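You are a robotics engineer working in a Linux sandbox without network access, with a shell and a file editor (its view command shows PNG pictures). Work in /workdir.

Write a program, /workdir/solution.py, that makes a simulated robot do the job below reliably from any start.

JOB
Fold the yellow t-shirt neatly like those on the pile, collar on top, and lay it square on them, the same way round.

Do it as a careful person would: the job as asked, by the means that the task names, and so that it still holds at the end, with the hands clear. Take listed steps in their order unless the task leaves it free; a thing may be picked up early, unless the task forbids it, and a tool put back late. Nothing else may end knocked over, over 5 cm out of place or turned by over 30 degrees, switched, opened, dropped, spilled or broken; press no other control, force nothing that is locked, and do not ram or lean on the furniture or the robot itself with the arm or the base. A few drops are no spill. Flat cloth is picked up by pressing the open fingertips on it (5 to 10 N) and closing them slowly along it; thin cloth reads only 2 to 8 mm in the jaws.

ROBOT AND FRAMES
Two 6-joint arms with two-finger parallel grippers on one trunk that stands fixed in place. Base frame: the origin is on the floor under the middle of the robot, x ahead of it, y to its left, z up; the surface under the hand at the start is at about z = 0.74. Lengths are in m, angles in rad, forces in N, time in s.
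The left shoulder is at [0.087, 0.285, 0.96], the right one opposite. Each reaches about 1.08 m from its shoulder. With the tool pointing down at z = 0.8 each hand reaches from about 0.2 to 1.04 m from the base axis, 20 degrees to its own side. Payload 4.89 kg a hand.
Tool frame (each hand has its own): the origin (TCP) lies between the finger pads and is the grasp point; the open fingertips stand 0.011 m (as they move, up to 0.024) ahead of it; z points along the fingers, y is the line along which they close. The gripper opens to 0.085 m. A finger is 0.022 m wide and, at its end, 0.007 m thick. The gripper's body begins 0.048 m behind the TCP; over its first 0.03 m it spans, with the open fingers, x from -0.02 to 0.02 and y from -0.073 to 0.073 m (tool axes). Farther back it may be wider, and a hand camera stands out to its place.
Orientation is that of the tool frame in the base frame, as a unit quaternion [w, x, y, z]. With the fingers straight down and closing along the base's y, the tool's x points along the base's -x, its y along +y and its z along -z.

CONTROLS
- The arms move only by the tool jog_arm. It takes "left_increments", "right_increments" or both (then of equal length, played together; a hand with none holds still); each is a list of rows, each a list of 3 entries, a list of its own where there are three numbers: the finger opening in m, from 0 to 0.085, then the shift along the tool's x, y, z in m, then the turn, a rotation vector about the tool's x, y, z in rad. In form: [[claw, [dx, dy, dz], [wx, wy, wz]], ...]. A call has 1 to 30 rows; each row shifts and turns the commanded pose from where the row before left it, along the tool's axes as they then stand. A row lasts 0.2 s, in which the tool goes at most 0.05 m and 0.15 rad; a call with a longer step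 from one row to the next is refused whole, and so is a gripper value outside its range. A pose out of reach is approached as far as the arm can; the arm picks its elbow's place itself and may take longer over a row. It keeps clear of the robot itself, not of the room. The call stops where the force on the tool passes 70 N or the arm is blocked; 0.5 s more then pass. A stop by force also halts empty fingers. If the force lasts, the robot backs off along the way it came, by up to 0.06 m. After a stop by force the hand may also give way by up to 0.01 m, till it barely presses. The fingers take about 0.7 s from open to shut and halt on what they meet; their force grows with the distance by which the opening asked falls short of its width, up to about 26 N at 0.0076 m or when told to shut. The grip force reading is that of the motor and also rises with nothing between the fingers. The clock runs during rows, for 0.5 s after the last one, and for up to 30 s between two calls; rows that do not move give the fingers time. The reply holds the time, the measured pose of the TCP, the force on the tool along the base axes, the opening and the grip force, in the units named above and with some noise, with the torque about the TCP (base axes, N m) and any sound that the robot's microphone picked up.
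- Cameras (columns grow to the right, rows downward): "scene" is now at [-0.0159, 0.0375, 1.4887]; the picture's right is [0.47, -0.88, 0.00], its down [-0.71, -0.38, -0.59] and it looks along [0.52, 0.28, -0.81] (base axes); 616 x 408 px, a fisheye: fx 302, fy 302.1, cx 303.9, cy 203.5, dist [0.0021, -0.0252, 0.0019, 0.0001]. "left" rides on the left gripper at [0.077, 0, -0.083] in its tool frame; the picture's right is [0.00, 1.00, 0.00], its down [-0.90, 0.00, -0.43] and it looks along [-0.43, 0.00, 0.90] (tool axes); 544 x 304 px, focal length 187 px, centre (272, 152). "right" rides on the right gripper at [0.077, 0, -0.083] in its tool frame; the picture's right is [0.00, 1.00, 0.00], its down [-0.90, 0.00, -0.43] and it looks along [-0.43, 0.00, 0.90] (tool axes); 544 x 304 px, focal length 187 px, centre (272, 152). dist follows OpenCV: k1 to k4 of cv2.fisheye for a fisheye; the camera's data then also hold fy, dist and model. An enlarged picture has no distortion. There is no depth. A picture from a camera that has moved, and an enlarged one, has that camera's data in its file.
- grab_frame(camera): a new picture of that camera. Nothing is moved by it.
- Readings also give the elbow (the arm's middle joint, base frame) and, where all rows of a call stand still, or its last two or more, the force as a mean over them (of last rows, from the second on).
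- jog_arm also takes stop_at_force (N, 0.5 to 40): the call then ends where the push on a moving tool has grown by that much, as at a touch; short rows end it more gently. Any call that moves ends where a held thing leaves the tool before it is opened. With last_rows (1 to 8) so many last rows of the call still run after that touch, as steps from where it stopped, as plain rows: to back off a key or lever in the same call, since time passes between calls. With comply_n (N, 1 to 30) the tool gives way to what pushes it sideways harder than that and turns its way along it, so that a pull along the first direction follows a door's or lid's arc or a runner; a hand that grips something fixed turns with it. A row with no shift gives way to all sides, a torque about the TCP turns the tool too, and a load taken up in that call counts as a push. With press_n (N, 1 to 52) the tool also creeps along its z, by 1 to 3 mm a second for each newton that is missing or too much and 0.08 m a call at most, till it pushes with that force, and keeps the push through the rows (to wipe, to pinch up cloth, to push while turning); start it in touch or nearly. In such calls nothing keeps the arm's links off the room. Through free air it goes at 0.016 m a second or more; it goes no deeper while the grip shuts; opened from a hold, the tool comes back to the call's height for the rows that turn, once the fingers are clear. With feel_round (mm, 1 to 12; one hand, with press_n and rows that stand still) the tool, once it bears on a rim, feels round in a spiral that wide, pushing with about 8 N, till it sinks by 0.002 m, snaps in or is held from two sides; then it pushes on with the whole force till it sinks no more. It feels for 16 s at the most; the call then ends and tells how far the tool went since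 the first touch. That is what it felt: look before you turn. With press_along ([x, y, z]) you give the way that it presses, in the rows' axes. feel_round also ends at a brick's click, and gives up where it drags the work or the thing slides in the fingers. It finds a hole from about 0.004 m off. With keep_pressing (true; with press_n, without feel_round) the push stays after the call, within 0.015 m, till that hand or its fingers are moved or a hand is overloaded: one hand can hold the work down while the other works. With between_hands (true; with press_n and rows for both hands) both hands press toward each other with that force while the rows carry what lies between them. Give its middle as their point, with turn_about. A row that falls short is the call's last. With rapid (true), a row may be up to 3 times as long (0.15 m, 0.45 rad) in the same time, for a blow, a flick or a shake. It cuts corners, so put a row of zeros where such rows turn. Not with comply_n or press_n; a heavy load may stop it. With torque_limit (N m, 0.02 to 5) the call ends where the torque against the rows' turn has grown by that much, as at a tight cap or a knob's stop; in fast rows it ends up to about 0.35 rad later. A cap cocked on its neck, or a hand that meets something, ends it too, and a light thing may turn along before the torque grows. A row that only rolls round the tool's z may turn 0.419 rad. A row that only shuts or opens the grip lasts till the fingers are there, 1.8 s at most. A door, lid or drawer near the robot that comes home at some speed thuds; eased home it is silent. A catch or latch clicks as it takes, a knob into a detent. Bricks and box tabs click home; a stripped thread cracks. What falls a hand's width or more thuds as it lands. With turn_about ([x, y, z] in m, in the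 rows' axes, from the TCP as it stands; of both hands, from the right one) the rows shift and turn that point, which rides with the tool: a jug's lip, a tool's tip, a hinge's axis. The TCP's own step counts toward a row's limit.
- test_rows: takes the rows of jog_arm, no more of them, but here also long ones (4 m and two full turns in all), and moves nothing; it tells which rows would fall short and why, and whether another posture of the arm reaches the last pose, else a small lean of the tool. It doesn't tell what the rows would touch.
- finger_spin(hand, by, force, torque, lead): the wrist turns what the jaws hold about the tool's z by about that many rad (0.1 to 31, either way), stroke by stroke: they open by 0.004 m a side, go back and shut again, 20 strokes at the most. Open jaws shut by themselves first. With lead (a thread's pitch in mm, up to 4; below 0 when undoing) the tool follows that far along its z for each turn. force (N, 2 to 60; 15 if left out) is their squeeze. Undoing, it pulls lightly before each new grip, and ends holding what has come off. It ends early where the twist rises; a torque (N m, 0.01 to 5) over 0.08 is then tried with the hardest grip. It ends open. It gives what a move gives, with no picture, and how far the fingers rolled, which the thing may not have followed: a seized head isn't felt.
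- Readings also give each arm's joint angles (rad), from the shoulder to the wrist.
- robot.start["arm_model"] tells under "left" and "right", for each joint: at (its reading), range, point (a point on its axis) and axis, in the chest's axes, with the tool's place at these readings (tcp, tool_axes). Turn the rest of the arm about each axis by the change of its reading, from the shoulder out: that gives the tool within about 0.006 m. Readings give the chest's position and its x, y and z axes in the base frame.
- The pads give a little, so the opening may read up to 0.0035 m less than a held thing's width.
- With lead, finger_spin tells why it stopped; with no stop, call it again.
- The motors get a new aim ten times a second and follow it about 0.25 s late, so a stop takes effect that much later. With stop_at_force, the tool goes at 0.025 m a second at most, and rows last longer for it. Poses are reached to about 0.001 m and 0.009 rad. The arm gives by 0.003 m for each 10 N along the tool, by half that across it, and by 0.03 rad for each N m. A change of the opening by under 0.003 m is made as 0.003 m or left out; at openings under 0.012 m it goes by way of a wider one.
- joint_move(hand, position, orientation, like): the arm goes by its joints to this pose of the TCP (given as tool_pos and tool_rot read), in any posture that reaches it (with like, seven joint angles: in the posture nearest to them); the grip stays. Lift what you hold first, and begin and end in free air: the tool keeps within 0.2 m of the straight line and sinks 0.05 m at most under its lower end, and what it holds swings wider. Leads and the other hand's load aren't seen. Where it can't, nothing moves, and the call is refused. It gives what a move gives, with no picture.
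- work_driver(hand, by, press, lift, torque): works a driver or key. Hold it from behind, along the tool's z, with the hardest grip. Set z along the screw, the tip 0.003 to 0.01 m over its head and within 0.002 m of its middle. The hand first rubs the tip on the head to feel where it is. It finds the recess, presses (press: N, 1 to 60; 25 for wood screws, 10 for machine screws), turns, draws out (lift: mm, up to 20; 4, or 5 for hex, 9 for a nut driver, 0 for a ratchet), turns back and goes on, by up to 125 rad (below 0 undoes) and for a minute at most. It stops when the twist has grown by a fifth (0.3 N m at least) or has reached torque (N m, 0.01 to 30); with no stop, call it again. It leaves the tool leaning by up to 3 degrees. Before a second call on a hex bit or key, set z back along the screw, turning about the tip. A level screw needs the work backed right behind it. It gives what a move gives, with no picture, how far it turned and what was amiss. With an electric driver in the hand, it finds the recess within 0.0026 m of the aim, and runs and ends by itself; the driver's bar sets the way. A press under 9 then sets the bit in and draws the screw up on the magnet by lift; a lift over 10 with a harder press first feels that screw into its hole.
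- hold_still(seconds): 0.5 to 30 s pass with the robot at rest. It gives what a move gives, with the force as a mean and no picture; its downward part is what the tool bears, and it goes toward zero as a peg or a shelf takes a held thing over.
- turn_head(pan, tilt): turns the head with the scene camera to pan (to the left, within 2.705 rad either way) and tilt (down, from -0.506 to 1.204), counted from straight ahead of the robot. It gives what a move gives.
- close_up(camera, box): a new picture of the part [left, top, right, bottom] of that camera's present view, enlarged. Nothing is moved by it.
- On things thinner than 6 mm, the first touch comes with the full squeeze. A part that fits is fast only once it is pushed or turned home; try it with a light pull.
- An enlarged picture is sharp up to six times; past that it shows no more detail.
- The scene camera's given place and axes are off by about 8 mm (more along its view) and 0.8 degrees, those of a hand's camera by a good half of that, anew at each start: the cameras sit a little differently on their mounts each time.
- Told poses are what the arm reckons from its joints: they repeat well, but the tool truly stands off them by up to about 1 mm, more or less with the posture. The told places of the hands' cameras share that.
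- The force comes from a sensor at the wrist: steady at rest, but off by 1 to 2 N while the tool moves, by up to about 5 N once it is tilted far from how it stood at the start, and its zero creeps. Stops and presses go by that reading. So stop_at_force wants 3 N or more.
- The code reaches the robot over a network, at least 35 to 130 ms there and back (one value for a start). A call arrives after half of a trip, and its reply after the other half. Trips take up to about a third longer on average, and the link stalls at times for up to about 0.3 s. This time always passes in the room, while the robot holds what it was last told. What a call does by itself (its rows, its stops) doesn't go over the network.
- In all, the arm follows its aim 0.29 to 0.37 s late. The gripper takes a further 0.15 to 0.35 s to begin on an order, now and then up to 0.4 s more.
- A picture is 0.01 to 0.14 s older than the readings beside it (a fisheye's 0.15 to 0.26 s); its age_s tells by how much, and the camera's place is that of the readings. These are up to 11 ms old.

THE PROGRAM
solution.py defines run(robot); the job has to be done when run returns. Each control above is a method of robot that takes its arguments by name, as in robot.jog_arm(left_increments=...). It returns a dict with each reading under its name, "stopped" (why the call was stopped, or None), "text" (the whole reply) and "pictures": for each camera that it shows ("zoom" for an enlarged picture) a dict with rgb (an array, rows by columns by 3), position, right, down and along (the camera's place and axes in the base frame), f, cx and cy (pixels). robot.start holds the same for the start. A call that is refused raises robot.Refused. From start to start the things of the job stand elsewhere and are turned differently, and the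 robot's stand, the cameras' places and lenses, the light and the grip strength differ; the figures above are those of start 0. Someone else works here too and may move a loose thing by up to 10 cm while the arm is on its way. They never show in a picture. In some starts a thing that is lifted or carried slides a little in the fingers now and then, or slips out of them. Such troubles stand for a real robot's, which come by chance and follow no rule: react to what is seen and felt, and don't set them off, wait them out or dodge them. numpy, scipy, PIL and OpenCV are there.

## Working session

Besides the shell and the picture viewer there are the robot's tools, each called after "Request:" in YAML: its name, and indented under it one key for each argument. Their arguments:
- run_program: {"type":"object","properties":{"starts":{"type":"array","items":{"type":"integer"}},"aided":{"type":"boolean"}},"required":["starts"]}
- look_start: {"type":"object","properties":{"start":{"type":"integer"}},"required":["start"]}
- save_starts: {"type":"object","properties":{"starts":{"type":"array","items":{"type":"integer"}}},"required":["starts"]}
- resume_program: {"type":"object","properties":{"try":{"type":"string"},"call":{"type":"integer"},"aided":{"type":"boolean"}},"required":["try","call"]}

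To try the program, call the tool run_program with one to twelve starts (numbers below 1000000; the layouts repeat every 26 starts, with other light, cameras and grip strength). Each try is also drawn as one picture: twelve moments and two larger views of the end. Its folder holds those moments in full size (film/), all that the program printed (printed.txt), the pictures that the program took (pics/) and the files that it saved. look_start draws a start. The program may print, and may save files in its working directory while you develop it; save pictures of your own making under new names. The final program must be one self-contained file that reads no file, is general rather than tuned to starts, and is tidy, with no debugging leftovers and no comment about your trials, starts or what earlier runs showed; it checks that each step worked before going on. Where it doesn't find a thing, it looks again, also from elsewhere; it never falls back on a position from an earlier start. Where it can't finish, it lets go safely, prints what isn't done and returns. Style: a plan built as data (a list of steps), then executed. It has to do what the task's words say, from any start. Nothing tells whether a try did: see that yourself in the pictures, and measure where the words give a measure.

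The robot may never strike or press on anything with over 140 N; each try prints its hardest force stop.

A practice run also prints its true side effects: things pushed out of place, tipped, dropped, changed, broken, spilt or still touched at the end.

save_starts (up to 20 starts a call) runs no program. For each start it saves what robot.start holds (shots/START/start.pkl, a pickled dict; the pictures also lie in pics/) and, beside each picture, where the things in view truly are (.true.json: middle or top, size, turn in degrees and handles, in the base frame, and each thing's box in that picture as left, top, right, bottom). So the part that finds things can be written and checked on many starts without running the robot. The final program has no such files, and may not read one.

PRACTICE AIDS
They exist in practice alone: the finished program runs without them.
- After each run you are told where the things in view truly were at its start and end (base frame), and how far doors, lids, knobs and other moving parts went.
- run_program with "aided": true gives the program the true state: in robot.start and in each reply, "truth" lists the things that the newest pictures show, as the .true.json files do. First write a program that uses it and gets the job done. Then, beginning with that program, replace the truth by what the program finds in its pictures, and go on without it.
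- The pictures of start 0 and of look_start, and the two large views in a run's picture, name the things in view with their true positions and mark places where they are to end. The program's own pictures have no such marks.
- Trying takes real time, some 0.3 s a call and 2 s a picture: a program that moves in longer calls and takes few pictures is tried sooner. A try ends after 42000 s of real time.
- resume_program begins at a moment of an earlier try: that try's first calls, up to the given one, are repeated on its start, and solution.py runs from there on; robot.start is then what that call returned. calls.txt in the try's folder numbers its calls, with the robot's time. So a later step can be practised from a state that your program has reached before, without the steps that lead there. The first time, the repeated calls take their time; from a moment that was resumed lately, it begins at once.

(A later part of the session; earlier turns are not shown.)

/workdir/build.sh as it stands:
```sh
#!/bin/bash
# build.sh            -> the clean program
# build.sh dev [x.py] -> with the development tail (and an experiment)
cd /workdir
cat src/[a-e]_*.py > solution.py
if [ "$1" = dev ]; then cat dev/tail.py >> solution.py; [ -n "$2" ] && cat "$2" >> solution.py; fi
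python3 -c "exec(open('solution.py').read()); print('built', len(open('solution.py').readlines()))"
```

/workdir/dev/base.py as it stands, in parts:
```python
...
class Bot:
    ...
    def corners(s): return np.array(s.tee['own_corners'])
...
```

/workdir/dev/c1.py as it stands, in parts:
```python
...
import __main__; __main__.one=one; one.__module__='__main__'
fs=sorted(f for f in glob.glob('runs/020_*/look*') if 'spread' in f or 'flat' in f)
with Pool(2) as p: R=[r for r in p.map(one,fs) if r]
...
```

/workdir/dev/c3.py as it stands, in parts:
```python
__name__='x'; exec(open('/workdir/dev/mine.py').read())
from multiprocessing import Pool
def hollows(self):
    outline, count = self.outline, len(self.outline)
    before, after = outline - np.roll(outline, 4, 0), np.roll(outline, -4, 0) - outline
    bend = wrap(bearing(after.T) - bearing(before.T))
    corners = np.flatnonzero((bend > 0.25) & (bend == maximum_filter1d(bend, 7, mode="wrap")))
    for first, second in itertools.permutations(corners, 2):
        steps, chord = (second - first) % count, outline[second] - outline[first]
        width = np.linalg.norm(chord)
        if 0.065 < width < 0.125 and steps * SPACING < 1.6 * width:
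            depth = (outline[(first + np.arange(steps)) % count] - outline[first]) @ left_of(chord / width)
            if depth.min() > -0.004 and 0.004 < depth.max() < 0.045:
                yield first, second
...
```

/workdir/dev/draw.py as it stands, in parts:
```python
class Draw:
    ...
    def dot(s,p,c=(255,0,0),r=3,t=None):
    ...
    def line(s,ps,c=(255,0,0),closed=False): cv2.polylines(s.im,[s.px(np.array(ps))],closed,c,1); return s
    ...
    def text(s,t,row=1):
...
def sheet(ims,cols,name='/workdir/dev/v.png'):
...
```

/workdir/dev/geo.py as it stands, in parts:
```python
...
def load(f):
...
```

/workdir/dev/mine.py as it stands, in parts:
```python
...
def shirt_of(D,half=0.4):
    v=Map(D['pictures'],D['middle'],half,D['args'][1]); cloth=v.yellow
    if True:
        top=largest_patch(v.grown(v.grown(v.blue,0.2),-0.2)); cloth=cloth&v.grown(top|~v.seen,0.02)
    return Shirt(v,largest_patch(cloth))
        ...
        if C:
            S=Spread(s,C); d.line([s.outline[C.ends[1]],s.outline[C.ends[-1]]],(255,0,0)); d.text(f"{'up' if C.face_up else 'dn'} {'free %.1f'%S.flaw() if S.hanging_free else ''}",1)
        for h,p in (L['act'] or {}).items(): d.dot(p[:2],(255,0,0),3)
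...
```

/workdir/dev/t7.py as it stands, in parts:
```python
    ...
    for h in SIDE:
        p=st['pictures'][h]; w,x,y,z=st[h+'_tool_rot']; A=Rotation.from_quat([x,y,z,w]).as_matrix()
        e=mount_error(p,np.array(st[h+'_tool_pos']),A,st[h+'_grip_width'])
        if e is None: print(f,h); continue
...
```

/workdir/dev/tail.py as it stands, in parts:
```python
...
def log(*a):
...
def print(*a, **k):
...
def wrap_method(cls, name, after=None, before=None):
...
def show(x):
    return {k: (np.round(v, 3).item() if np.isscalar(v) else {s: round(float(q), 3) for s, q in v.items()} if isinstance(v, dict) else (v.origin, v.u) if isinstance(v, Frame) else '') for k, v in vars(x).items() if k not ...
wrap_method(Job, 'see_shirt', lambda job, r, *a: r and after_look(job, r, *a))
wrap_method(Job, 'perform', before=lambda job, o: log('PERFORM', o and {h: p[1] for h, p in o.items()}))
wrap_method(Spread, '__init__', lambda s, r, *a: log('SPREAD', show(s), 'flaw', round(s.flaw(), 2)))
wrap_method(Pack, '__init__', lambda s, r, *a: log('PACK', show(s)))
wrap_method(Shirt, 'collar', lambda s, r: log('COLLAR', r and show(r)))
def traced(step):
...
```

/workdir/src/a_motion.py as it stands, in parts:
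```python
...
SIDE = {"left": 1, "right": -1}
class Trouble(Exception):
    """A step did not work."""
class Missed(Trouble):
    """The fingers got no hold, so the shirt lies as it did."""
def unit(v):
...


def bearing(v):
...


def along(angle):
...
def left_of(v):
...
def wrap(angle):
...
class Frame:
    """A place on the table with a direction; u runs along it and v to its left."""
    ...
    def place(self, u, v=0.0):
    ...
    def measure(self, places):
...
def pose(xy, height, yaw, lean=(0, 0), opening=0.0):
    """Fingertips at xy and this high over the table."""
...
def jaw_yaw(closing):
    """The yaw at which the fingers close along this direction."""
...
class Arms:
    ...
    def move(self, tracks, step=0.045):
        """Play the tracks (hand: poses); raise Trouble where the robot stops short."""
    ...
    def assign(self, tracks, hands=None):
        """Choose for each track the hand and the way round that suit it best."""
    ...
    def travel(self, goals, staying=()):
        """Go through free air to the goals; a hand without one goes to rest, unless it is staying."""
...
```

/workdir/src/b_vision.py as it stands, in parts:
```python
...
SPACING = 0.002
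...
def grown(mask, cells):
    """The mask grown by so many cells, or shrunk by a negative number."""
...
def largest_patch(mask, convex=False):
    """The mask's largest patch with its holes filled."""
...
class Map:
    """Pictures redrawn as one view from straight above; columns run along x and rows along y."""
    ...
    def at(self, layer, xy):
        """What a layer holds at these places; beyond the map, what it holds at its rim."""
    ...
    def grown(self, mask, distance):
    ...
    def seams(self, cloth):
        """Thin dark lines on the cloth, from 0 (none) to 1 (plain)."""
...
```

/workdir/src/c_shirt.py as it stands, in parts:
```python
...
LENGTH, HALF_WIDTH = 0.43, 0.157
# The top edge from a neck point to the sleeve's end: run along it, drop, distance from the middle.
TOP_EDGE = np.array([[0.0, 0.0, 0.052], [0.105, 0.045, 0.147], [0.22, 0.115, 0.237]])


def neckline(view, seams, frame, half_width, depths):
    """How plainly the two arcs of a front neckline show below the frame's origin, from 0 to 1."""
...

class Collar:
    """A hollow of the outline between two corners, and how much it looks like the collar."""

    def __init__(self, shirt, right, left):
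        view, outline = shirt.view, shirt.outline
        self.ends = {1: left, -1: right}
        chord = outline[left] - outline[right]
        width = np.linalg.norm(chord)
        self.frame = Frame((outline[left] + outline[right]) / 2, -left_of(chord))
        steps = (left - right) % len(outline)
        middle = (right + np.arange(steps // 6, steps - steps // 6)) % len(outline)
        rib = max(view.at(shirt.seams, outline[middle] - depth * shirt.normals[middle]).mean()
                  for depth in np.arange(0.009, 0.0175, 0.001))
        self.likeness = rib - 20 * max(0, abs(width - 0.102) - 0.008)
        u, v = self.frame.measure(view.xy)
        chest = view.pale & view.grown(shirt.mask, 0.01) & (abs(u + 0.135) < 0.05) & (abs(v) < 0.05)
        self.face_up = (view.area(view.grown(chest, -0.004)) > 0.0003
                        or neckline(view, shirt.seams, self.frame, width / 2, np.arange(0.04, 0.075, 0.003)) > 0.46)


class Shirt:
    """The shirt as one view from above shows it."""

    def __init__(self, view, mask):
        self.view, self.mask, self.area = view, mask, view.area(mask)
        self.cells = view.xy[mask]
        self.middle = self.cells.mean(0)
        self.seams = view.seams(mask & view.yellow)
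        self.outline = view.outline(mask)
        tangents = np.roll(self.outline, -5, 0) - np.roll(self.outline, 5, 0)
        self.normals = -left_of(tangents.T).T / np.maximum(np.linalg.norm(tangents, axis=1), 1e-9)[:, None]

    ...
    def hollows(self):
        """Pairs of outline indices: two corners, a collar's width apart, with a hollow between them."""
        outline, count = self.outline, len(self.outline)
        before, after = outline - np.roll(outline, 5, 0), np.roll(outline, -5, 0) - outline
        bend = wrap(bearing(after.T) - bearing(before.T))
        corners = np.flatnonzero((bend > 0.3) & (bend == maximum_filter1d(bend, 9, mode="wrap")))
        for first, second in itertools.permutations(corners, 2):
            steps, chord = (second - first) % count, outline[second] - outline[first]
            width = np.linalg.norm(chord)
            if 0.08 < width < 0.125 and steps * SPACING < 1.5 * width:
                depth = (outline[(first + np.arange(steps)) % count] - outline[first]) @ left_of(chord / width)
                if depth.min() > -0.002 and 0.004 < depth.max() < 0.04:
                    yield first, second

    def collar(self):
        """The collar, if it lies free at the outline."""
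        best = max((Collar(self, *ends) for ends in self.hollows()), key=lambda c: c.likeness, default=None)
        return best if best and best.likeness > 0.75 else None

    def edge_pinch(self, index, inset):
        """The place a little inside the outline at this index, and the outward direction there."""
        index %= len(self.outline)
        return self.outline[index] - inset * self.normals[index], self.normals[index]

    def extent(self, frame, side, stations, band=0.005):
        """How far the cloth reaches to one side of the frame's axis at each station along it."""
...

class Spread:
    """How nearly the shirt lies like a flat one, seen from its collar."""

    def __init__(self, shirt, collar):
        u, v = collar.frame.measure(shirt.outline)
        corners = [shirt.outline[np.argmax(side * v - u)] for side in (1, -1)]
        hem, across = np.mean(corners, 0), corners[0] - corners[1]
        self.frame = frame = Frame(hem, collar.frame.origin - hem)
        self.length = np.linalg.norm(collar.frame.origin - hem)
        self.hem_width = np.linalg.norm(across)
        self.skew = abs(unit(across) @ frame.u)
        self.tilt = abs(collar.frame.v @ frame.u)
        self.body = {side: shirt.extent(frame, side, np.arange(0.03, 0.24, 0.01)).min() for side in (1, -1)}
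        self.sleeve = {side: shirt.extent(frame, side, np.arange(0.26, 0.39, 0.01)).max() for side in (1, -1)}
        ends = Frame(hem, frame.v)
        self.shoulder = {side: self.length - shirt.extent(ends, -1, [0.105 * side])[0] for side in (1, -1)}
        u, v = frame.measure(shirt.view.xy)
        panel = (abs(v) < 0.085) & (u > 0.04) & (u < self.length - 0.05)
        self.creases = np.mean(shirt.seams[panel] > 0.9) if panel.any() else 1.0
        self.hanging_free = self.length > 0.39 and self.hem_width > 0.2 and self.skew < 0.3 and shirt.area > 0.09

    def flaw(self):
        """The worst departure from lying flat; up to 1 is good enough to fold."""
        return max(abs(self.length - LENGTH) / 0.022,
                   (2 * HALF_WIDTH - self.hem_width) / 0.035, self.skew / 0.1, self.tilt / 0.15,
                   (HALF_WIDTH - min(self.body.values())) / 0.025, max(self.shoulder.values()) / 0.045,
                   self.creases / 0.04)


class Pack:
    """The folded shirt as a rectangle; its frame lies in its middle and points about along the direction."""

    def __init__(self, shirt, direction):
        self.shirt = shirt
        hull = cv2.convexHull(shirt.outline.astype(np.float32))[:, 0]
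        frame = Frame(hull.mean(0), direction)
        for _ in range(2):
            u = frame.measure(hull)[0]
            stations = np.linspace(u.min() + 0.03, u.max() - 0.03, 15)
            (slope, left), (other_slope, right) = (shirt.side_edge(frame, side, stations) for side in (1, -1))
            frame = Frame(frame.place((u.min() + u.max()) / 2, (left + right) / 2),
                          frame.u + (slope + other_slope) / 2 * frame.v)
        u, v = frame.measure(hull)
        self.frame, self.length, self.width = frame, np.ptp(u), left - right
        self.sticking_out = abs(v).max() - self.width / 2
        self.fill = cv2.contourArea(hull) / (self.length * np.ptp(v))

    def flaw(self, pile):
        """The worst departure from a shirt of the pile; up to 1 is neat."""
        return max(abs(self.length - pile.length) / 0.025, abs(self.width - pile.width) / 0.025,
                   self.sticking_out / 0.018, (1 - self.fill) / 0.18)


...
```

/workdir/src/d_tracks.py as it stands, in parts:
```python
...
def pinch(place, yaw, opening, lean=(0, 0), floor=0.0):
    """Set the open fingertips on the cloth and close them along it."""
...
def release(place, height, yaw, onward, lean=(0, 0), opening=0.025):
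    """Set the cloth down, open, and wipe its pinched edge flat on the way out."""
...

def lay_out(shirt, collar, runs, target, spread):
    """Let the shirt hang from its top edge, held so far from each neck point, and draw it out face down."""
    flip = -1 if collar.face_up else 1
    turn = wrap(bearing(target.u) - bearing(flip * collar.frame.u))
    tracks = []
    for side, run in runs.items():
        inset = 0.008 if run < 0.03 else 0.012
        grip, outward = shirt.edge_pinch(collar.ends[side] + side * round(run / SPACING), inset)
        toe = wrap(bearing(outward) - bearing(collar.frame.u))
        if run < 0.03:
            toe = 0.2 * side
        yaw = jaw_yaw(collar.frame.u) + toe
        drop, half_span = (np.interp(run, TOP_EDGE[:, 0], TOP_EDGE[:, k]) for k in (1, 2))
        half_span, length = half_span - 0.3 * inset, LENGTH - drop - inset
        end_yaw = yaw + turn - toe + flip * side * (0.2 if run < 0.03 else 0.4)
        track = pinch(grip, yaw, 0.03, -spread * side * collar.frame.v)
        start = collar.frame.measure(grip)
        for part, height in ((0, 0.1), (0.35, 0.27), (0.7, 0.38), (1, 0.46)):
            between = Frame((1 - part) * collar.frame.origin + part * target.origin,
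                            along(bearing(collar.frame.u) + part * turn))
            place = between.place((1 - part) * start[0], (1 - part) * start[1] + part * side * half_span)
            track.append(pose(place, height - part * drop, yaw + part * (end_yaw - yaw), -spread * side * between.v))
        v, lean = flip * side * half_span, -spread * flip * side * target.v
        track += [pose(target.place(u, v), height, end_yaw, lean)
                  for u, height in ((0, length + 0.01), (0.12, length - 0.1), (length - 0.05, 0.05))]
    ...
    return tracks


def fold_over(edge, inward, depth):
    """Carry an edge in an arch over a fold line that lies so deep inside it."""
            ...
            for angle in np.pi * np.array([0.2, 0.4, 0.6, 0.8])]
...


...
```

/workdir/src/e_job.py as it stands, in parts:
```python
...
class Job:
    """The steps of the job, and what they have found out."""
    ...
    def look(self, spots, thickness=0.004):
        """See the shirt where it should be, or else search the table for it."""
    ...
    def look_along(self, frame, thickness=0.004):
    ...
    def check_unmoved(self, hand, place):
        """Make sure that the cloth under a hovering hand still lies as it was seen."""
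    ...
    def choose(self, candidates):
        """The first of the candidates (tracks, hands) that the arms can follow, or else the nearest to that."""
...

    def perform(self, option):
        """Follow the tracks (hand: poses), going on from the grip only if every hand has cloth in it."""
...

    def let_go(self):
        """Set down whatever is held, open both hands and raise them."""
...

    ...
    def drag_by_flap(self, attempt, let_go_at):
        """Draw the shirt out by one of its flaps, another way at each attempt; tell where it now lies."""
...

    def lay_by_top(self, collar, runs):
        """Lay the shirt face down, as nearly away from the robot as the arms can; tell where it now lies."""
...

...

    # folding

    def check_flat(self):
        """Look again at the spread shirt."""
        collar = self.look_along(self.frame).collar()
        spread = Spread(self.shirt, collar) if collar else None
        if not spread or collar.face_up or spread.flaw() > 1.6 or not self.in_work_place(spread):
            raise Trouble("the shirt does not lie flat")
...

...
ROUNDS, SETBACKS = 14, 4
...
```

```bash
cd /workdir && cp -r src dev/src_020 && python3 - <<'EOF'
import re
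p='src/c_shirt.py'; s=open(p).read()
a=s.index('class Collar:'); b=s.index('class Shirt:')
s=s[:a]+'''class Collar:
    """A hollow of the outline between two corners, and the log odds that it is the collar."""

    def __init__(self, shirt, right, left):
        view, outline, count = shirt.view, shirt.outline, len(shirt.outline)
        self.ends = {1: left, -1: right}
        chord = outline[left] - outline[right]
        width = np.linalg.norm(chord)
        self.frame = Frame((outline[left] + outline[right]) / 2, -left_of(chord))
        hollow = (right + np.arange((left - right) % count + 1)) % count
        middle = hollow[len(hollow) // 6:-(len(hollow) // 6)]
        rib = max(view.at(shirt.seams, outline[middle] - depth * shirt.normals[middle]).mean()
                  for depth in np.arange(0.011, 0.0175, 0.001))
        u, v = self.frame.measure(outline[hollow])
        arc = 1 - (2 * v / width) ** 2
        depth = -(u @ arc) / (arc @ arc)
        roughness = np.sqrt(np.mean((u + depth * arc) ** 2))
        shoulders = -self.frame.measure(outline[[(left + 15) % count, right - 15]])[0]
        u, v = self.frame.measure(view.xy)
        printed = (shirt.disc & (abs(u + 0.135) < 0.05) & (abs(v) < 0.05)).any()
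        self.face_up = printed or neckline(view, shirt.seams, self.frame, width / 2, np.arange(0.04, 0.075, 0.003)) > 0.46
        self.odds = (6.7 * rib + 1.5 * printed + 180 * min(depth, 0.014) - 1060 * roughness
                     - 80 * abs(width - 0.102) - 34 * abs(shoulders - 0.022).sum() - 3.4)


'''+s[b:]
s=s.replace('''        self.outline = view.outline(mask)
''','''        self.disc = view.grown(view.pale & view.grown(mask, 0.01), -0.008)  # of the print on its chest
        self.outline = view.outline(mask)
''')
s=s.replace('''        before, after = outline - np.roll(outline, 5, 0), np.roll(outline, -5, 0) - outline''','''        before, after = outline - np.roll(outline, 4, 0), np.roll(outline, -4, 0) - outline''')
s=s.replace('(bend > 0.3) & (bend == maximum_filter1d(bend, 9, mode="wrap"))','(bend > 0.25) & (bend == maximum_filter1d(bend, 7, mode="wrap"))')
s=s.replace('0.08 < width < 0.125 and steps * SPACING < 1.5 * width','0.07 < width < 0.125 and steps * SPACING < 1.5 * width')
s=s.replace('depth.min() > -0.002 and 0.004 < depth.max() < 0.04','depth.min() > -0.004 and 0.004 < depth.max() < 0.04')
a=s.index('    def collar(self):'); b=s.index('    def edge_pinch')
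s=s[:a]+'''    def collar(self, expected=None):
        """The collar, if it lies free at the outline; where it is expected, a poorer likeness will do."""
        def odds(collar):
            return collar.odds + 3 * (expected is not None and np.linalg.norm(collar.frame.origin - expected) < 0.045)

        best = max((Collar(self, *ends) for ends in self.hollows()), key=odds, default=None)
        return best if best and odds(best) > -1 else None

'''+s[b:]
a=s.index('class Spread:'); b=s.index('class Pack:')
s=s[:a]+'''class Spread:
    """How nearly the shirt lies like a flat one; top is the middle of its top edge and points away from the hem."""

    def __init__(self, shirt, top):
        self.shirt = shirt
        u, v = top.measure(shirt.outline)
        self.corners = {side: shirt.outline[np.argmax(side * v - u)] for side in (1, -1)}
        hem, across = (self.corners[1] + self.corners[-1]) / 2, self.corners[1] - self.corners[-1]
        self.frame = frame = Frame(hem, top.origin - hem)
        self.length = np.linalg.norm(top.origin - hem)
        self.hem_width = np.linalg.norm(across)
        self.skew = abs(unit(across) @ frame.u)
        self.tilt = abs(top.v @ frame.u)
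        self.body = {side: shirt.extent(frame, side, np.arange(0.03, 0.24, 0.01)).min() for side in (1, -1)}
        self.sleeve = {side: shirt.extent(frame, side, np.arange(0.26, 0.42, 0.01)).max() for side in (1, -1)}
        ends = Frame(hem, frame.v)
        self.shoulder = {side: self.length - shirt.extent(ends, -1, [0.105 * side])[0] for side in (1, -1)}
        u, v = frame.measure(shirt.view.xy)
        panel = (abs(v) < 0.085) & (u > 0.04) & (u < self.length - 0.05)
        self.creases = np.mean(shirt.seams[panel] > 0.9) if panel.any() else 1.0
        self.drawn_out = self.length > 0.38 and self.hem_width > 0.12 and self.skew < 0.45 and shirt.area > 0.075

    def flaw(self):
        """The worst departure from lying flat; up to 1 is good enough to fold."""
        return max(abs(self.length - LENGTH) / 0.022,
                   (2 * HALF_WIDTH - self.hem_width) / 0.035, self.skew / 0.1, self.tilt / 0.15,
                   (HALF_WIDTH - min(self.body.values())) / 0.025, max(self.shoulder.values()) / 0.045,
                   self.creases / 0.04)

    def sleeves_out(self):
        return min(self.sleeve.values()) > HALF_WIDTH + 0.045

    def top_grips(self):
        """Grips on the top edge: on a sleeve where that lies out, else on the shoulder."""
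        u, v = self.frame.measure(self.shirt.outline)
        upper = np.flatnonzero((u > self.length - 0.13) & (self.shirt.normals @ self.frame.u > 0.2))
        grips = {}
        for side in (1, -1):
            lateral = 0.19 if self.sleeve[side] > HALF_WIDTH + 0.055 else 0.125
            index = upper[np.argmin(abs(side * v[upper] - lateral) + 0.2 * (self.length - u[upper]))]
            grips[side] = Grip(*self.shirt.edge_pinch(index, 0.012), np.clip(self.length - u[index], 0, 0.08))
        return grips

    def hem_grips(self):
        """Grips on the hem's corners, by their sides as seen from the collar."""
        return {-side: Grip(corner + 0.012 * self.frame.u - 0.016 * side * self.frame.v, -self.frame.u, 0.0)
                for side, corner in self.corners.items()}


'''+s[b:]
s=s.replace('''# The top edge from a neck point to the sleeve's end: run along it, drop, distance from the middle.
TOP_EDGE = np.array([[0.0, 0.0, 0.052], [0.105, 0.045, 0.147], [0.22, 0.115, 0.237]])
''','''# A place to pinch at the outline, the way out of the cloth there, and how far it is below the shirt's end.
Grip = namedtuple("Grip", "place outward drop")
''')
open(p,'w').write(s)

p='src/d_tracks.py'; s=open(p).read()
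a=s.index('def lay_out('); b=s.index('def fold_over(')
s=s[:a]+'''def lay_out(grips, outward, flip, target, spread):
    """Let the shirt hang from two grips at one end and draw it out along the target; a flip of -1 turns it over."""
    held = Frame((grips[1].place + grips[-1].place) / 2, outward)
    turn = wrap(bearing(target.u) - bearing(flip * held.u))
    tracks = []
    for side, grip in grips.items():
        toe = wrap(bearing(grip.outward) - bearing(held.u))
        yaw, (ahead, aside) = jaw_yaw(held.u), held.measure(grip.place)
        length, end_yaw = LENGTH - grip.drop - 0.012, yaw + turn + flip * 0.6 * toe
        track = pinch(grip.place, yaw + toe, 0.03, -spread * side * held.v)
        for part, height in ((0, 0.1), (0.35, 0.27), (0.7, 0.39), (1, 0.47)):
            between = Frame((1 - part) * held.origin + part * target.origin, along(bearing(held.u) + part * turn))
            track.append(pose(between.place((1 - part) * ahead, aside), height - part * grip.drop,
                              (1 - part) * (yaw + toe) + part * end_yaw, -spread * side * between.v))
        lean = -spread * flip * side * target.v
        track += [pose(target.place(u, flip * aside), height, end_yaw, lean)
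                  for u, height in ((0, length + 0.01), (0.12, length - 0.1), (length - 0.05, 0.05))]
        tracks.append(track + release(target.place(length, flip * aside), 0.012, end_yaw, 0.025 * target.u, lean))
    return tracks


'''+s[b:]
open(p,'w').write(s)

p='src/e_job.py'; s=open(p).read()
a=s.index('    def perform(self, option):'); b=s.index('    def let_go(self):')
s=s[:a]+'''    def take_hold(self, option):
        """Follow the tracks (hand: poses) till the fingers are shut on cloth; tell what remains of them."""
        if option is None:
            raise Trouble("the arms cannot do that there")
        arms = self.arms
        hand, poses = next(iter(option.items()))
        shut = next(index for index, p in enumerate(poses) if p[6] == 0)
        arms.travel({hand: poses[0] for hand, poses in option.items()})
        self.check_unmoved(hand, poses[shut][:2])
        arms.move({hand: poses[1:shut + 1] for hand, poses in option.items()})
        if min(arms.width[hand] for hand in option) < 0.001:
            raise Missed("the fingers closed on nothing")
        return {hand: poses[shut + 1:] for hand, poses in option.items()}

    def perform(self, option):
        self.arms.move(self.take_hold(option))

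    def tauten(self, tracks, most):
        """Part the hands at their tracks' first poses till the cloth between them is just taut; shift the tracks so."""
        arms = self.arms
        apart = unit(tracks["left"][0][:2] - tracks["right"][0][:2])

        def parted(by):
            return {hand: poses + np.r_[by / 2 * SIDE[hand] * apart, np.zeros(5)] for hand, poses in tracks.items()}

        widening = 0.0
        while True:
            tension = np.subtract(arms.reply["right_wrist_force"], arms.reply["left_wrist_force"])[:2] @ apart / 2
            if tension > 2 or widening >= most:
                return parted(widening - max(tension - 2, 0) / 400)
            widening += 0.012
            arms.move({hand: poses[:1] for hand, poses in parted(widening).items()})

'''+s[b:]
a=s.index('    def lay_by_top('); b=s.index('    # folding')
s=s[:a]+'''    def lay(self, grips, outward, flip, heading, slack):
        """Draw the shirt out by two grips, as nearly toward the heading as the arms can; tell where it now lies."""
        middle = self.work + [LENGTH / 2, 0]
        spreads = (0.2, 0.35) if np.linalg.norm(grips[1].place - grips[-1].place) < 0.17 else (0, 0.2)
        for swerve in (0, 0.5, -0.5, 1.0, -1.0, 1.5, -1.5, 1.9, -1.9):
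            target = Frame(middle - LENGTH / 2 * along(heading + swerve), along(heading + swerve))
            option = self.choose((lay_out(grips, outward, flip, target, spread), None) for spread in spreads)
            if option:
                tracks = self.take_hold(option)
                self.arms.move({hand: poses[:4] for hand, poses in tracks.items()})
                tracks = self.tauten({hand: poses[3:] for hand, poses in tracks.items()}, slack)
                self.arms.move({hand: poses[1:] for hand, poses in tracks.items()})
                return target
        return None

    def in_work_place(self, spread):
        return abs(bearing(spread.frame.u)) < 0.3 and np.linalg.norm(spread.frame.origin - self.work) < 0.08

    def spread_out(self):
        """Draw the shirt out, by its ends in turn, until it lies flat and face down, its collar away from the robot."""
        spots = None if self.shirt else [self.room.shirt]
        top = let_go_at = None  # where the last move should have left the top edge, or the dragged flap
        done = []
        for _ in range(ROUNDS):
            collar = self.look(spots).collar(top and top.origin)
            top = collar.frame if collar else top
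            spread = Spread(self.shirt, top) if top else None
            face_up = collar.face_up if collar and not spread.drawn_out else self.shirt.disc.any()
            since_drag = list(itertools.takewhile(lambda way: way != "flap", done[::-1]))
            way = "flap"
            if spread and spread.drawn_out and (collar or len(since_drag) % 4):
                if (collar and not face_up and self.in_work_place(spread) and spread.flaw() < 1 + 0.15 * done.count("hem")
                        and (spread.sleeves_out() or done.count("hem") >= 2)):
                    self.frame, self.length = spread.frame, spread.length
                    return
                way = "hem" if since_drag[:1] == ["top"] and spread.hem_width > 0.22 else "top"
            elif collar and since_drag.count("neck") < 3:
                way = "neck"
            try:
                lies = None
                if way == "neck":
                    run = round((0.02 + 0.02 * since_drag.count("neck")) / SPACING)
                    grips = {side: Grip(*self.shirt.edge_pinch(end + side * run, 0.011), 0.015) for side, end in collar.ends.items()}
                    lies = self.lay(grips, top.u, 1, np.pi * face_up, 0.02)
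                elif way == "top":
                    lies = self.lay(spread.top_grips(), spread.frame.u, -1 if face_up else 1, 0, 0.07)
                elif way == "hem":
                    lies = self.lay(spread.hem_grips(), -spread.frame.u, 1 if face_up else -1, 0, 0.07)
                if lies:
                    spots, let_go_at = [lies.place(0.09), lies.place(0.34)], None
                    top = Frame(lies.origin, -lies.u) if way == "hem" else Frame(lies.place(LENGTH), lies.u)
                else:
                    way, lies = "flap", self.drag_by_flap(done.count("flap"), let_go_at)
                    spots, top, let_go_at = [lies.place(0.22)], None, lies.place(0.45)
            except Trouble as trouble:
                print(f"While spreading the shirt: {trouble}.")
                self.let_go()
                if not isinstance(trouble, Missed):
                    spots = top = let_go_at = None
            done.append(way)
        raise Trouble("the shirt would not lie flat")

'''+s[b:]
s=s.replace('''        collar = self.look_along(self.frame).collar()
        spread = Spread(self.shirt, collar) if collar else None
        if not spread or collar.face_up or''','''        collar = self.look_along(self.frame).collar(self.frame.place(self.length))
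        spread = Spread(self.shirt, collar.frame) if collar else None
        if not spread or self.shirt.disc.any() or''')
open(p,'w').write(s)

p='dev/tail.py'; s=open(p).read()
s=s.replace("np.round(v, 3).item() if np.isscalar(v) else {s: round(float(q), 3) for s, q in v.items()}","round(float(v), 3) if np.isscalar(v) else {s: np.round(q, 3).tolist() for s, q in v.items()}")
s=s.replace("wrap_method(Job, 'perform', before","wrap_method(Job, 'lay', before=lambda job, g, o, f, h, sl: log('LAY', g, o, f, h))\nwrap_method(Job, 'take_hold', before")
s=s.replace("lambda s, r: log('COLLAR'","lambda s, r, *a: log('COLLAR'")
open(p,'w').write(s)
p='dev/mine.py'; s=open(p).read()
s=s.replace("S=Spread(s,C)","S=Spread(s,C.frame)").replace("S.hanging_free","S.drawn_out")
open(p,'w').write(s)
EOF
cat > dev/c5.py <<'EOF'
__name__='x'; exec(open('/workdir/dev/mine.py').read())
ims=[]
for run in sorted(glob.glob('runs/020_*')):
    for k in (3,4,5):
        D=pickle.load(open(glob.glob(f'{run}/look{k:02d}_*')[0],'rb')); s=shirt_of(D); C=s.collar(); n=np.array(D['tee']['neck'][:2])
        d=Draw(Map(D['pictures'],D['middle'],0.27),210).text(run[14:]+f'/{k} disc {s.disc.any()}',0)
        if C:
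            S=Spread(s,C.frame); d.text(f'{C.odds:.1f} up {C.face_up} out {S.drawn_out}')
            if S.drawn_out:
                for g in [*S.top_grips().values(),*S.hem_grips().values()]: d.dot(g.place,r=2).line([g.place,g.place+0.03*g.outward])
            else:
                for side,e in C.ends.items(): p,o=s.edge_pinch(e+side*10,0.011); d.dot(p,r=2).line([p,p+0.03*o])
        ims.append(d)
sheet(ims,9)
EOF
python3 dev/c5.py
```

```text
(no output)
```

View /workdir/dev/v.png

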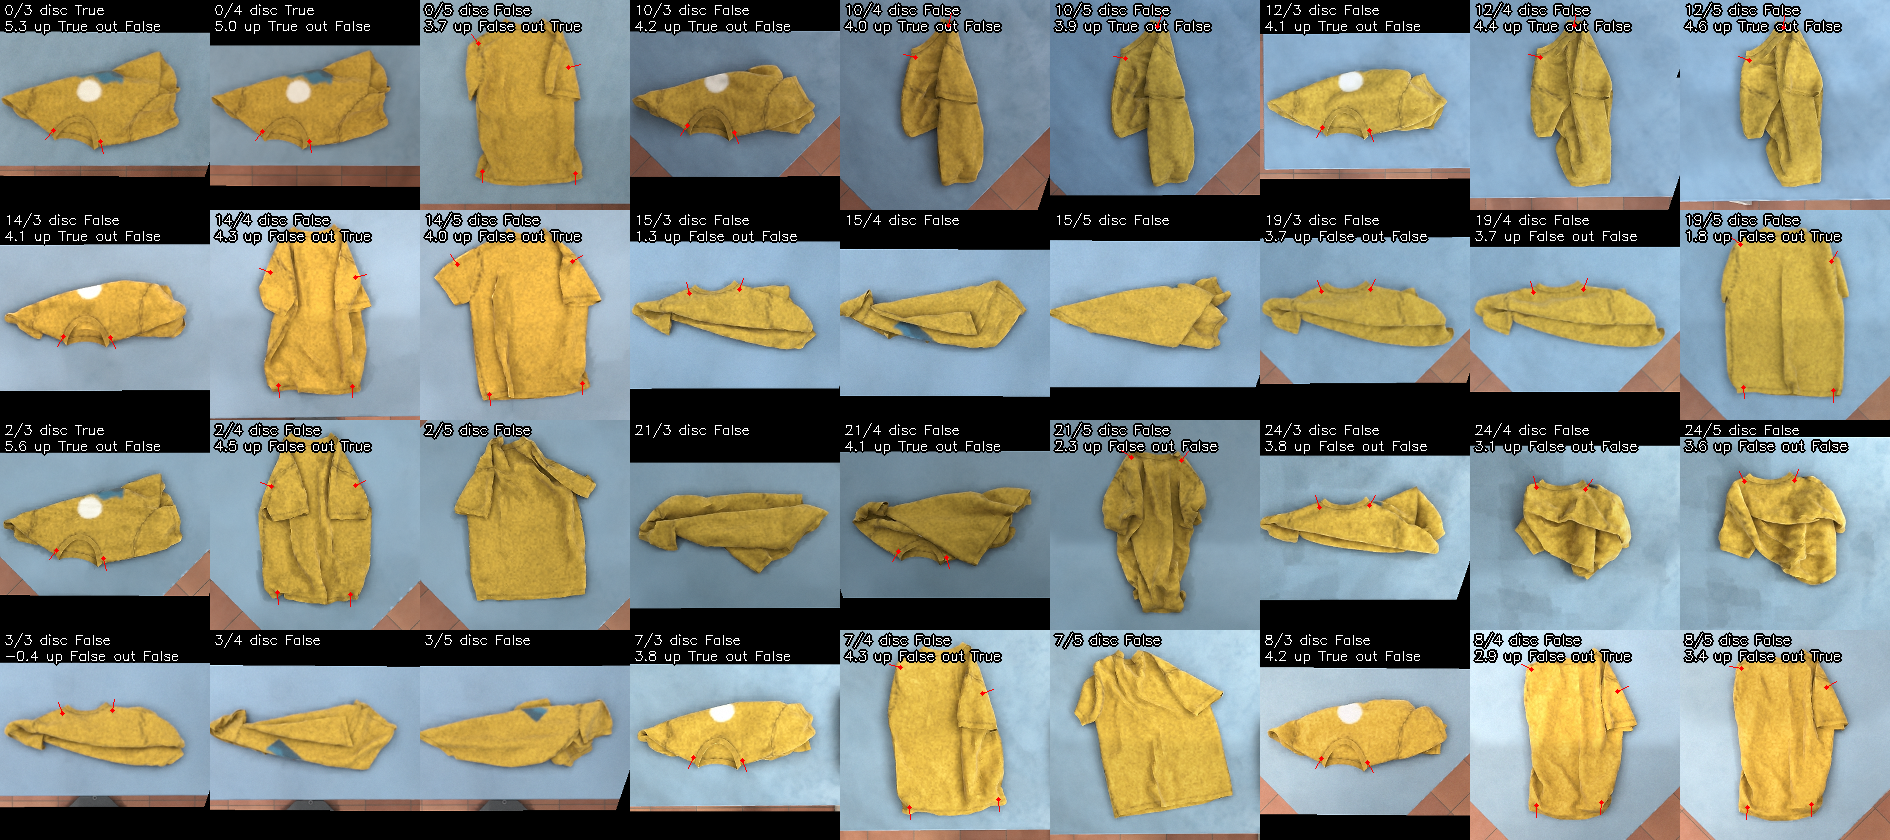

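```bash
cd /workdir && python3 - <<'EOF'
p='src/c_shirt.py'; s=open(p).read()
a=s.index('        upper = np.flatnonzero'); b=s.index('    def hem_grips')
s=s[:a]+'''        grips = {}
        for side in (1, -1):
            lateral, drop = (0.19, 0.09) if self.sleeve[side] > HALF_WIDTH + 0.055 else (0.125, 0.045)
            index = np.argmin(abs(side * v - lateral) + 3 * np.maximum(self.length - u - drop, 0))
            grips[side] = Grip(*self.shirt.edge_pinch(index, 0.012), np.clip(self.length - u[index], 0, drop))
        return grips

'''+s[b:]
s=s.replace("view.pale & view.grown(mask, 0.01), -0.008)","view.pale & largest_patch(mask, convex=True), -0.007)")
s=s.replace("self.hem_width > 0.12 and self.skew < 0.45 and shirt.area > 0.075","self.hem_width > 0.06 and self.skew < 0.45 and shirt.area > 0.07")
open(p,'w').write(s)
EOF
cat > dev/e2.py <<'EOF'
ROUNDS, SETBACKS = 7, 0
PLAN = PLAN[:4]
EOF
./build.sh dev dev/e2.py && cat > dev/t12.py <<'EOF'
__name__='x'; exec(open('/workdir/dev/mine.py').read())
import time
class R:
    start={h+k:v for h in SIDE for k,v in (('_tool_pos',np.array([0.5,0.3*SIDE[h],1.0])),('_tool_rot',[0,0,1,0]),('_grip_width',0.085))}
    Refused=KeyError
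for f,way in (('020_start19/look05','hem'),('020_start19/look05','top'),('020_start7/look03','neck'),('020_start19/look03','neck'),('020_start24/look63','hem'),('020_start24/look63','top')):
    D=pickle.load(open(glob.glob(f'runs/{f}_*')[0],'rb')); s=shirt_of(D); C=s.collar(); S=Spread(s,C.frame); j=Job(R()); j.work=D['work']
    if way=='neck': a=({side: Grip(*s.edge_pinch(end + side * 10, 0.011), 0.015) for side, end in C.ends.items()},C.frame.u,1,np.pi*C.face_up)
    elif way=='top': a=(S.top_grips(),S.frame.u,1,0)
    else: a=(S.hem_grips(),-S.frame.u,-1,0)
    t=time.time(); tg=Frame(j.work+[LENGTH/2,0]-LENGTH/2*along(a[3]),along(a[3]))
    for sp in (0,0.2,0.35):
        o,fault=j.arms.assign(lay_out(a[0],a[1],a[2],tg,sp)); print(f,way,sp,round(fault,4),time.time()-t)
    if way=='hem': print(o)
EOF
python3 dev/t12.py | head -70
```

```text
built 1252
020_start19/look05 hem 0 0.0 0.1017763614654541
020_start19/look05 hem 0.2 0.0 0.20100092887878418
020_start19/look05 hem 0.35 0.0 0.30599045753479004
{'left': array([[ 0.518,  0.257,  0.87 ,  1.594,  0.008, -0.35 ,  0.03 ],
       [ 0.518,  0.257,  0.76 ,  1.594,  0.008, -0.35 ,  0.03 ],
       [ 0.518,  0.257,  0.745,  1.594,  0.008, -0.35 ,  0.03 ],
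       [ 0.518,  0.257,  0.745,  1.594,  0.008, -0.35 ,  0.   ],
       [ 0.518,  0.257,  0.84 ,  1.594,  0.008, -0.35 ,  0.   ],
       [ 0.508,  0.26 ,  1.01 ,  1.586,  0.005, -0.35 ,  0.   ],
       [ 0.498,  0.263,  1.13 ,  1.578,  0.002, -0.35 ,  0.   ],
       [ 0.49 ,  0.265,  1.21 ,  1.571, -0.   , -0.35 ,  0.   ],
       [ 0.49 ,  0.265,  1.168,  1.571,  0.   , -0.35 ,  0.   ],
       [ 0.61 ,  0.265,  1.058,  1.571,  0.   , -0.35 ,  0.   ],
       [ 0.858,  0.265,  0.79 ,  1.571,  0.   , -0.35 ,  0.   ],
       [ 0.908,  0.265,  0.752,  1.571,  0.   , -0.35 ,  0.   ],
       [ 0.908,  0.265,  0.752,  1.571,  0.   , -0.35 ,  0.025],
       [ 0.933,  0.265,  0.767,  1.571,  0.   , -0.35 ,  0.025],
       [ 0.933,  0.265,  0.87 ,  1.571,  0.   , -0.35 ,  0.025]]), 'right': array([[ 0.509,  0.027,  0.87 ,  1.594, -0.008,  0.35 ,  0.03 ],
       [ 0.509,  0.027,  0.76 ,  1.594, -0.008,  0.35 ,  0.03 ],
       [ 0.509,  0.027,  0.745,  1.594, -0.008,  0.35 ,  0.03 ],
       [ 0.509,  0.027,  0.745,  1.594, -0.008,  0.35 ,  0.   ],
       [ 0.509,  0.027,  0.84 ,  1.594, -0.008,  0.35 ,  0.   ],
       [ 0.502,  0.03 ,  1.01 ,  1.586, -0.005,  0.35 ,  0.   ],
       [ 0.496,  0.033,  1.13 ,  1.578, -0.002,  0.35 ,  0.   ],
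       [ 0.49 ,  0.035,  1.21 ,  1.571,  0.   ,  0.35 ,  0.   ],
       [ 0.49 ,  0.035,  1.168,  1.571,  0.   ,  0.35 ,  0.   ],
       [ 0.61 ,  0.035,  1.058,  1.571,  0.   ,  0.35 ,  0.   ],
       [ 0.858,  0.035,  0.79 ,  1.571,  0.   ,  0.35 ,  0.   ],
       [ 0.908,  0.035,  0.752,  1.571,  0.035,  0.369,  0.   ],
       [ 0.908,  0.035,  0.752,  1.571,  0.035,  0.369,  0.025],
       [ 0.933,  0.035,  0.767,  1.571,  0.142,  0.424,  0.025],
       [ 0.933,  0.035,  0.87 ,  1.571,  0.177,  0.442,  0.025]])}
020_start19/look05 top 0 0.0 0.10677409172058105
020_start19/look05 top 0.2 0.0 0.21483421325683594
020_start19/look05 top 0.35 0.0 0.32871294021606445
020_start7/look03 neck 0 0.0226 0.10394978523254395
020_start7/look03 neck 0.2 0.0 0.21244406700134277
020_start7/look03 neck 0.35 0.0 0.31145739555358887
020_start19/look03 neck 0 0.0215 0.09580039978027344
020_start19/look03 neck 0.2 0.0 0.18815851211547852
020_start19/look03 neck 0.35 0.0 0.28664708137512207
020_start24/look63 hem 0 0.0 0.08276128768920898
020_start24/look63 hem 0.2 0.0 0.17253541946411133
020_start24/look63 hem 0.35 0.0 0.2637958526611328
{'left': array([[ 0.37 ,  0.123,  0.87 , -1.519,  0.018, -0.35 ,  0.03 ],
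       [ 0.37 ,  0.123,  0.76 , -1.519,  0.018, -0.35 ,  0.03 ],
       [ 0.37 ,  0.123,  0.745, -1.519,  0.018, -0.35 ,  0.03 ],
       [ 0.37 ,  0.123,  0.745, -1.519,  0.018, -0.35 ,  0.   ],
       [ 0.37 ,  0.123,  0.84 , -1.519,  0.018, -0.35 ,  0.   ],
       [ 0.366,  0.128,  1.01 , -1.537,  0.012, -0.35 ,  0.   ],
       [ 0.363,  0.134,  1.13 , -1.555,  0.005, -0.35 ,  0.   ],
       [ 0.36 ,  0.139,  1.21 , -1.571,  0.   , -0.35 ,  0.   ],
       [ 0.36 ,  0.139,  1.168, -1.571,  0.   , -0.35 ,  0.   ],
       [ 0.48 ,  0.139,  1.058, -1.571,  0.   , -0.35 ,  0.   ],
       [ 0.728,  0.139,  0.79 , -1.571,  0.   , -0.35 ,  0.   ],
       [ 0.778,  0.139,  0.752, -1.571,  0.   , -0.35 ,  0.   ],
       [ 0.778,  0.139,  0.752, -1.571,  0.   , -0.35 ,  0.025],
       [ 0.803,  0.139,  0.767, -1.571,  0.   , -0.35 ,  0.025],
       [ 0.803,  0.139,  0.87 , -1.571,  0.   , -0.35 ,  0.025]]), 'right': array([[ 0.375, -0.155,  0.87 ,  1.622, -0.018,  0.35 ,  0.03 ],
       [ 0.375, -0.155,  0.76 ,  1.622, -0.018,  0.35 ,  0.03 ],
       [ 0.375, -0.155,  0.745,  1.622, -0.018,  0.35 ,  0.03 ],
       [ 0.375, -0.155,  0.745,  1.622, -0.018,  0.35 ,  0.   ],
       [ 0.375, -0.155,  0.84 ,  1.622, -0.018,  0.35 ,  0.   ],
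       [ 0.37 , -0.149,  1.01 ,  1.604, -0.012,  0.35 ,  0.   ],
       [ 0.364, -0.143,  1.13 ,  1.586, -0.005,  0.35 ,  0.   ],
       [ 0.36 , -0.139,  1.21 ,  1.571, -0.   ,  0.35 ,  0.   ],
       [ 0.36 , -0.139,  1.168,  1.571,  0.   ,  0.35 ,  0.   ],
       [ 0.48 , -0.139,  1.058,  1.571,  0.   ,  0.35 ,  0.   ],
       [ 0.728, -0.139,  0.79 ,  1.571,  0.   ,  0.35 ,  0.   ],
       [ 0.778, -0.139,  0.752,  1.571,  0.   ,  0.35 ,  0.   ],
```

Request:
run_program:
  starts: [26,27,28,31,33,36,38,40,41,45,47,50]
  aided: true

```text
start 26: the program ran to its end; ended at 192 s after 81 calls; force stops 0; side effects: none; picture: runs/021_start26/film.png
truly, at the start (base frame, m): yellow t-shirt middle [0.766, 0.18, 0.774], its own corners (two of the hem, then the upper outer ends) [[0.749, 0.148, 0.741], [0.75, 0.207, 0.741], [0.722, 0.27, 0.741], [0.817, 0.136, 0.741]], the middle of its top edge [0.763, 0.211, 0.803], 18% lying open
truly, at the end (base frame, m): yellow t-shirt middle [0.675, -0.04, 0.755], its own corners (two of the hem, then the upper outer ends) [[0.62, -0.093, 0.741], [0.661, -0.13, 0.787], [0.645, 0.221, 0.753], [0.761, -0.227, 0.759]], the middle of its top edge [0.65, -0.006, 0.766], 36% lying open
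Could not spread the shirt flat and face down: the shirt would not lie flat.
Not done: spread the shirt flat and face down.

start 27: the simulator could not run this start; take another

start 28: the program ran to its end; ended at 191 s after 87 calls; force stops 0; side effects: none; picture: runs/021_start28/film.png
truly, at the start (base frame, m): yellow t-shirt middle [0.696, -0.197, 0.774], its own corners (two of the hem, then the upper outer ends) [[0.702, -0.233, 0.741], [0.667, -0.185, 0.741], [0.606, -0.153, 0.741], [0.763, -0.201, 0.741]], the middle of its top edge [0.675, -0.175, 0.803], 17% lying open
truly, at the end (base frame, m): yellow t-shirt middle [0.722, -0.056, 0.745], its own corners (two of the hem, then the upper outer ends) [[0.513, -0.208, 0.742], [0.52, 0.079, 0.742], [0.789, 0.169, 0.755], [0.823, -0.285, 0.758]], the middle of its top edge [0.851, -0.031, 0.76], 87% lying open
Could not spread the shirt flat and face down: the shirt would not lie flat.
Not done: spread the shirt flat and face down.

start 31: the program ran to its end; ended at 167 s after 62 calls; force stops 0; side effects: none; picture: runs/021_start31/film.png
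truly, at the start (base frame, m): yellow t-shirt middle [0.656, -0.02, 0.774], its own corners (two of the hem, then the upper outer ends) [[0.635, -0.051, 0.741], [0.642, 0.008, 0.741], [0.62, 0.073, 0.741], [0.702, -0.069, 0.741]], the middle of its top edge [0.655, 0.01, 0.803], 18% lying open
truly, at the end (base frame, m): yellow t-shirt middle [0.648, -0.003, 0.747], its own corners (two of the hem, then the upper outer ends) [[0.422, -0.139, 0.747], [0.43, 0.107, 0.751], [0.732, 0.099, 0.741], [0.74, -0.102, 0.741]], the middle of its top edge [0.849, 0.001, 0.745], 78% lying open
Could not spread the shirt flat and face down: the shirt would not lie flat.
Not done: spread the shirt flat and face down.

start 33: the program ran to its end; ended at 12 s after 12 calls; force stops 0; side effects: none; picture: runs/021_start33/film.png
truly, at the start (base frame, m): yellow t-shirt middle [0.717, 0.376, 0.774], its own corners (two of the hem, then the upper outer ends) [[0.691, 0.35, 0.741], [0.709, 0.406, 0.741], [0.699, 0.474, 0.741], [0.753, 0.319, 0.741]], the middle of its top edge [0.722, 0.406, 0.803], 18% lying open
truly, at the end (base frame, m): yellow t-shirt middle [0.717, 0.376, 0.774], its own corners (two of the hem, then the upper outer ends) [[0.691, 0.35, 0.741], [0.709, 0.406, 0.741], [0.699, 0.474, 0.741], [0.753, 0.319, 0.741]], the middle of its top edge [0.722, 0.406, 0.803], 18% lying open
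Could not find the table, the shirt and the pile: the shirt or the pile is not to be seen on the table.
Not done: find the table, the shirt and the pile; measure the pile; spread the shirt flat and face down.

start 36: the program ran to its end; ended at 182 s after 81 calls; force stops 0; side effects: none; picture: runs/021_start36/film.png
truly, at the start (base frame, m): yellow t-shirt middle [0.705, -0.101, 0.774], its own corners (two of the hem, then the upper outer ends) [[0.711, -0.137, 0.741], [0.675, -0.089, 0.741], [0.615, -0.058, 0.741], [0.772, -0.104, 0.741]], the middle of its top edge [0.684, -0.079, 0.803], 17% lying open
truly, at the end (base frame, m): yellow t-shirt middle [0.632, -0.032, 0.758], its own corners (two of the hem, then the upper outer ends) [[0.601, 0.019, 0.742], [0.612, 0.23, 0.744], [0.665, -0.076, 0.766], [0.73, -0.177, 0.749]], the middle of its top edge [0.595, -0.121, 0.742], 36% lying open
Could not spread the shirt flat and face down: the shirt would not lie flat.
Not done: spread the shirt flat and face down.

start 38: the program ran to its end; ended at 200 s after 80 calls; force stops 0; side effects: none; picture: runs/021_start38/film.png
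truly, at the start (base frame, m): yellow t-shirt middle [0.701, -0.233, 0.774], its own corners (two of the hem, then the upper outer ends) [[0.683, -0.265, 0.741], [0.684, -0.206, 0.741], [0.656, -0.143, 0.741], [0.751, -0.277, 0.741]], the middle of its top edge [0.697, -0.202, 0.803], 18% lying open
truly, at the end (base frame, m): yellow t-shirt middle [0.759, -0.168, 0.747], its own corners (two of the hem, then the upper outer ends) [[0.963, -0.291, 0.746], [0.943, -0.071, 0.745], [0.645, 0.05, 0.744], [0.637, -0.344, 0.745]], the middle of its top edge [0.582, -0.174, 0.742], 81% lying open
While spreading the shirt: the left hand fell short.
While letting go: the left hand fell short.
While spreading the shirt: the fingers closed on nothing.
Could not spread the shirt flat and face down: the shirt would not lie flat.
Not done: spread the shirt flat and face down.

start 40: the program ran to its end; ended at 193 s after 73 calls; force stops 0; side effects: none; picture: runs/021_start40/film.png
truly, at the start (base frame, m): yellow t-shirt middle [0.729, 0.1, 0.774], its own corners (two of the hem, then the upper outer ends) [[0.758, 0.123, 0.741], [0.734, 0.068, 0.741], [0.737, 0.0, 0.741], [0.7, 0.159, 0.741]], the middle of its top edge [0.721, 0.07, 0.803], 17% lying open
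truly, at the end (base frame, m): yellow t-shirt middle [0.591, -0.012, 0.747], its own corners (two of the hem, then the upper outer ends) [[0.414, -0.144, 0.744], [0.392, 0.134, 0.742], [0.681, 0.179, 0.741], [0.659, -0.176, 0.741]], the middle of its top edge [0.77, -0.02, 0.742], 84% lying open
Could not spread the shirt flat and face down: the shirt would not lie flat.
Not done: spread the shirt flat and face down.

start 41: the program ran to its end; ended at 176 s after 75 calls; force stops 0; side effects: none; picture: runs/021_start41/film.png
truly, at the start (base frame, m): yellow t-shirt middle [0.46, 0.12, 0.774], its own corners (two of the hem, then the upper outer ends) [[0.451, 0.084, 0.741], [0.438, 0.142, 0.741], [0.396, 0.197, 0.741], [0.52, 0.089, 0.741]], the middle of its top edge [0.45, 0.149, 0.803], 17% lying open
truly, at the end (base frame, m): yellow t-shirt middle [0.517, -0.009, 0.758], its own corners (two of the hem, then the upper outer ends) [[0.492, -0.009, 0.742], [0.576, -0.106, 0.742], [0.449, -0.164, 0.741], [0.488, 0.232, 0.744]], the middle of its top edge [0.528, 0.013, 0.757], 32% lying open
Could not spread the shirt flat and face down: the shirt would not lie flat.
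Not done: spread the shirt flat and face down.

start 45: the program ran to its end; ended at 205 s after 84 calls; force stops 0; side effects: none; picture: runs/021_start45/film.png
truly, at the start (base frame, m): yellow t-shirt middle [0.676, -0.003, 0.774], its own corners (two of the hem, then the upper outer ends) [[0.677, -0.04, 0.741], [0.648, 0.012, 0.741], [0.593, 0.052, 0.741], [0.742, -0.016, 0.741]], the middle of its top edge [0.658, 0.022, 0.803], 17% lying open
truly, at the end (base frame, m): yellow t-shirt middle [0.673, 0.145, 0.747], its own corners (two of the hem, then the upper outer ends) [[0.883, 0.027, 0.75], [0.897, 0.252, 0.747], [0.602, 0.315, 0.741], [0.599, 0.011, 0.742]], the middle of its top edge [0.487, 0.161, 0.742], 80% lying open
Could not spread the shirt flat and face down: the shirt would not lie flat.
Not done: spread the shirt flat and face down.

start 47: the program ran to its end; ended at 199 s after 87 calls; force stops 0; side effects: none; picture: runs/021_start47/film.png
truly, at the start (base frame, m): yellow t-shirt middle [0.649, 0.107, 0.774], its own corners (two of the hem, then the upper outer ends) [[0.666, 0.139, 0.741], [0.665, 0.08, 0.741], [0.693, 0.017, 0.741], [0.598, 0.151, 0.741]], the middle of its top edge [0.652, 0.076, 0.803], 18% lying open
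truly, at the end (base frame, m): yellow t-shirt middle [0.556, -0.011, 0.748], its own corners (two of the hem, then the upper outer ends) [[0.764, -0.147, 0.751], [0.776, 0.1, 0.758], [0.518, 0.166, 0.76], [0.498, -0.128, 0.741]], the middle of its top edge [0.37, 0.005, 0.742], 77% lying open
Could not spread the shirt flat and face down: the shirt would not lie flat.
Not done: spread the shirt flat and face down.

start 50: the program ran to its end; ended at 188 s after 79 calls; force stops 0; side effects: none; picture: runs/021_start50/film.png
truly, at the start (base frame, m): yellow t-shirt middle [0.463, -0.004, 0.774], its own corners (two of the hem, then the upper outer ends) [[0.44, -0.033, 0.741], [0.452, 0.026, 0.741], [0.435, 0.092, 0.741], [0.504, -0.056, 0.741]], the middle of its top edge [0.465, 0.027, 0.803], 17% lying open
truly, at the end (base frame, m): yellow t-shirt middle [0.559, 0.006, 0.75], its own corners (two of the hem, then the upper outer ends) [[0.782, -0.066, 0.755], [0.763, 0.135, 0.752], [0.488, 0.13, 0.747], [0.512, -0.131, 0.741]], the middle of its top edge [0.361, 0.008, 0.742], 70% lying open
Could not spread the shirt flat and face down: the shirt would not lie flat.
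Not done: spread the shirt flat and face down.
```

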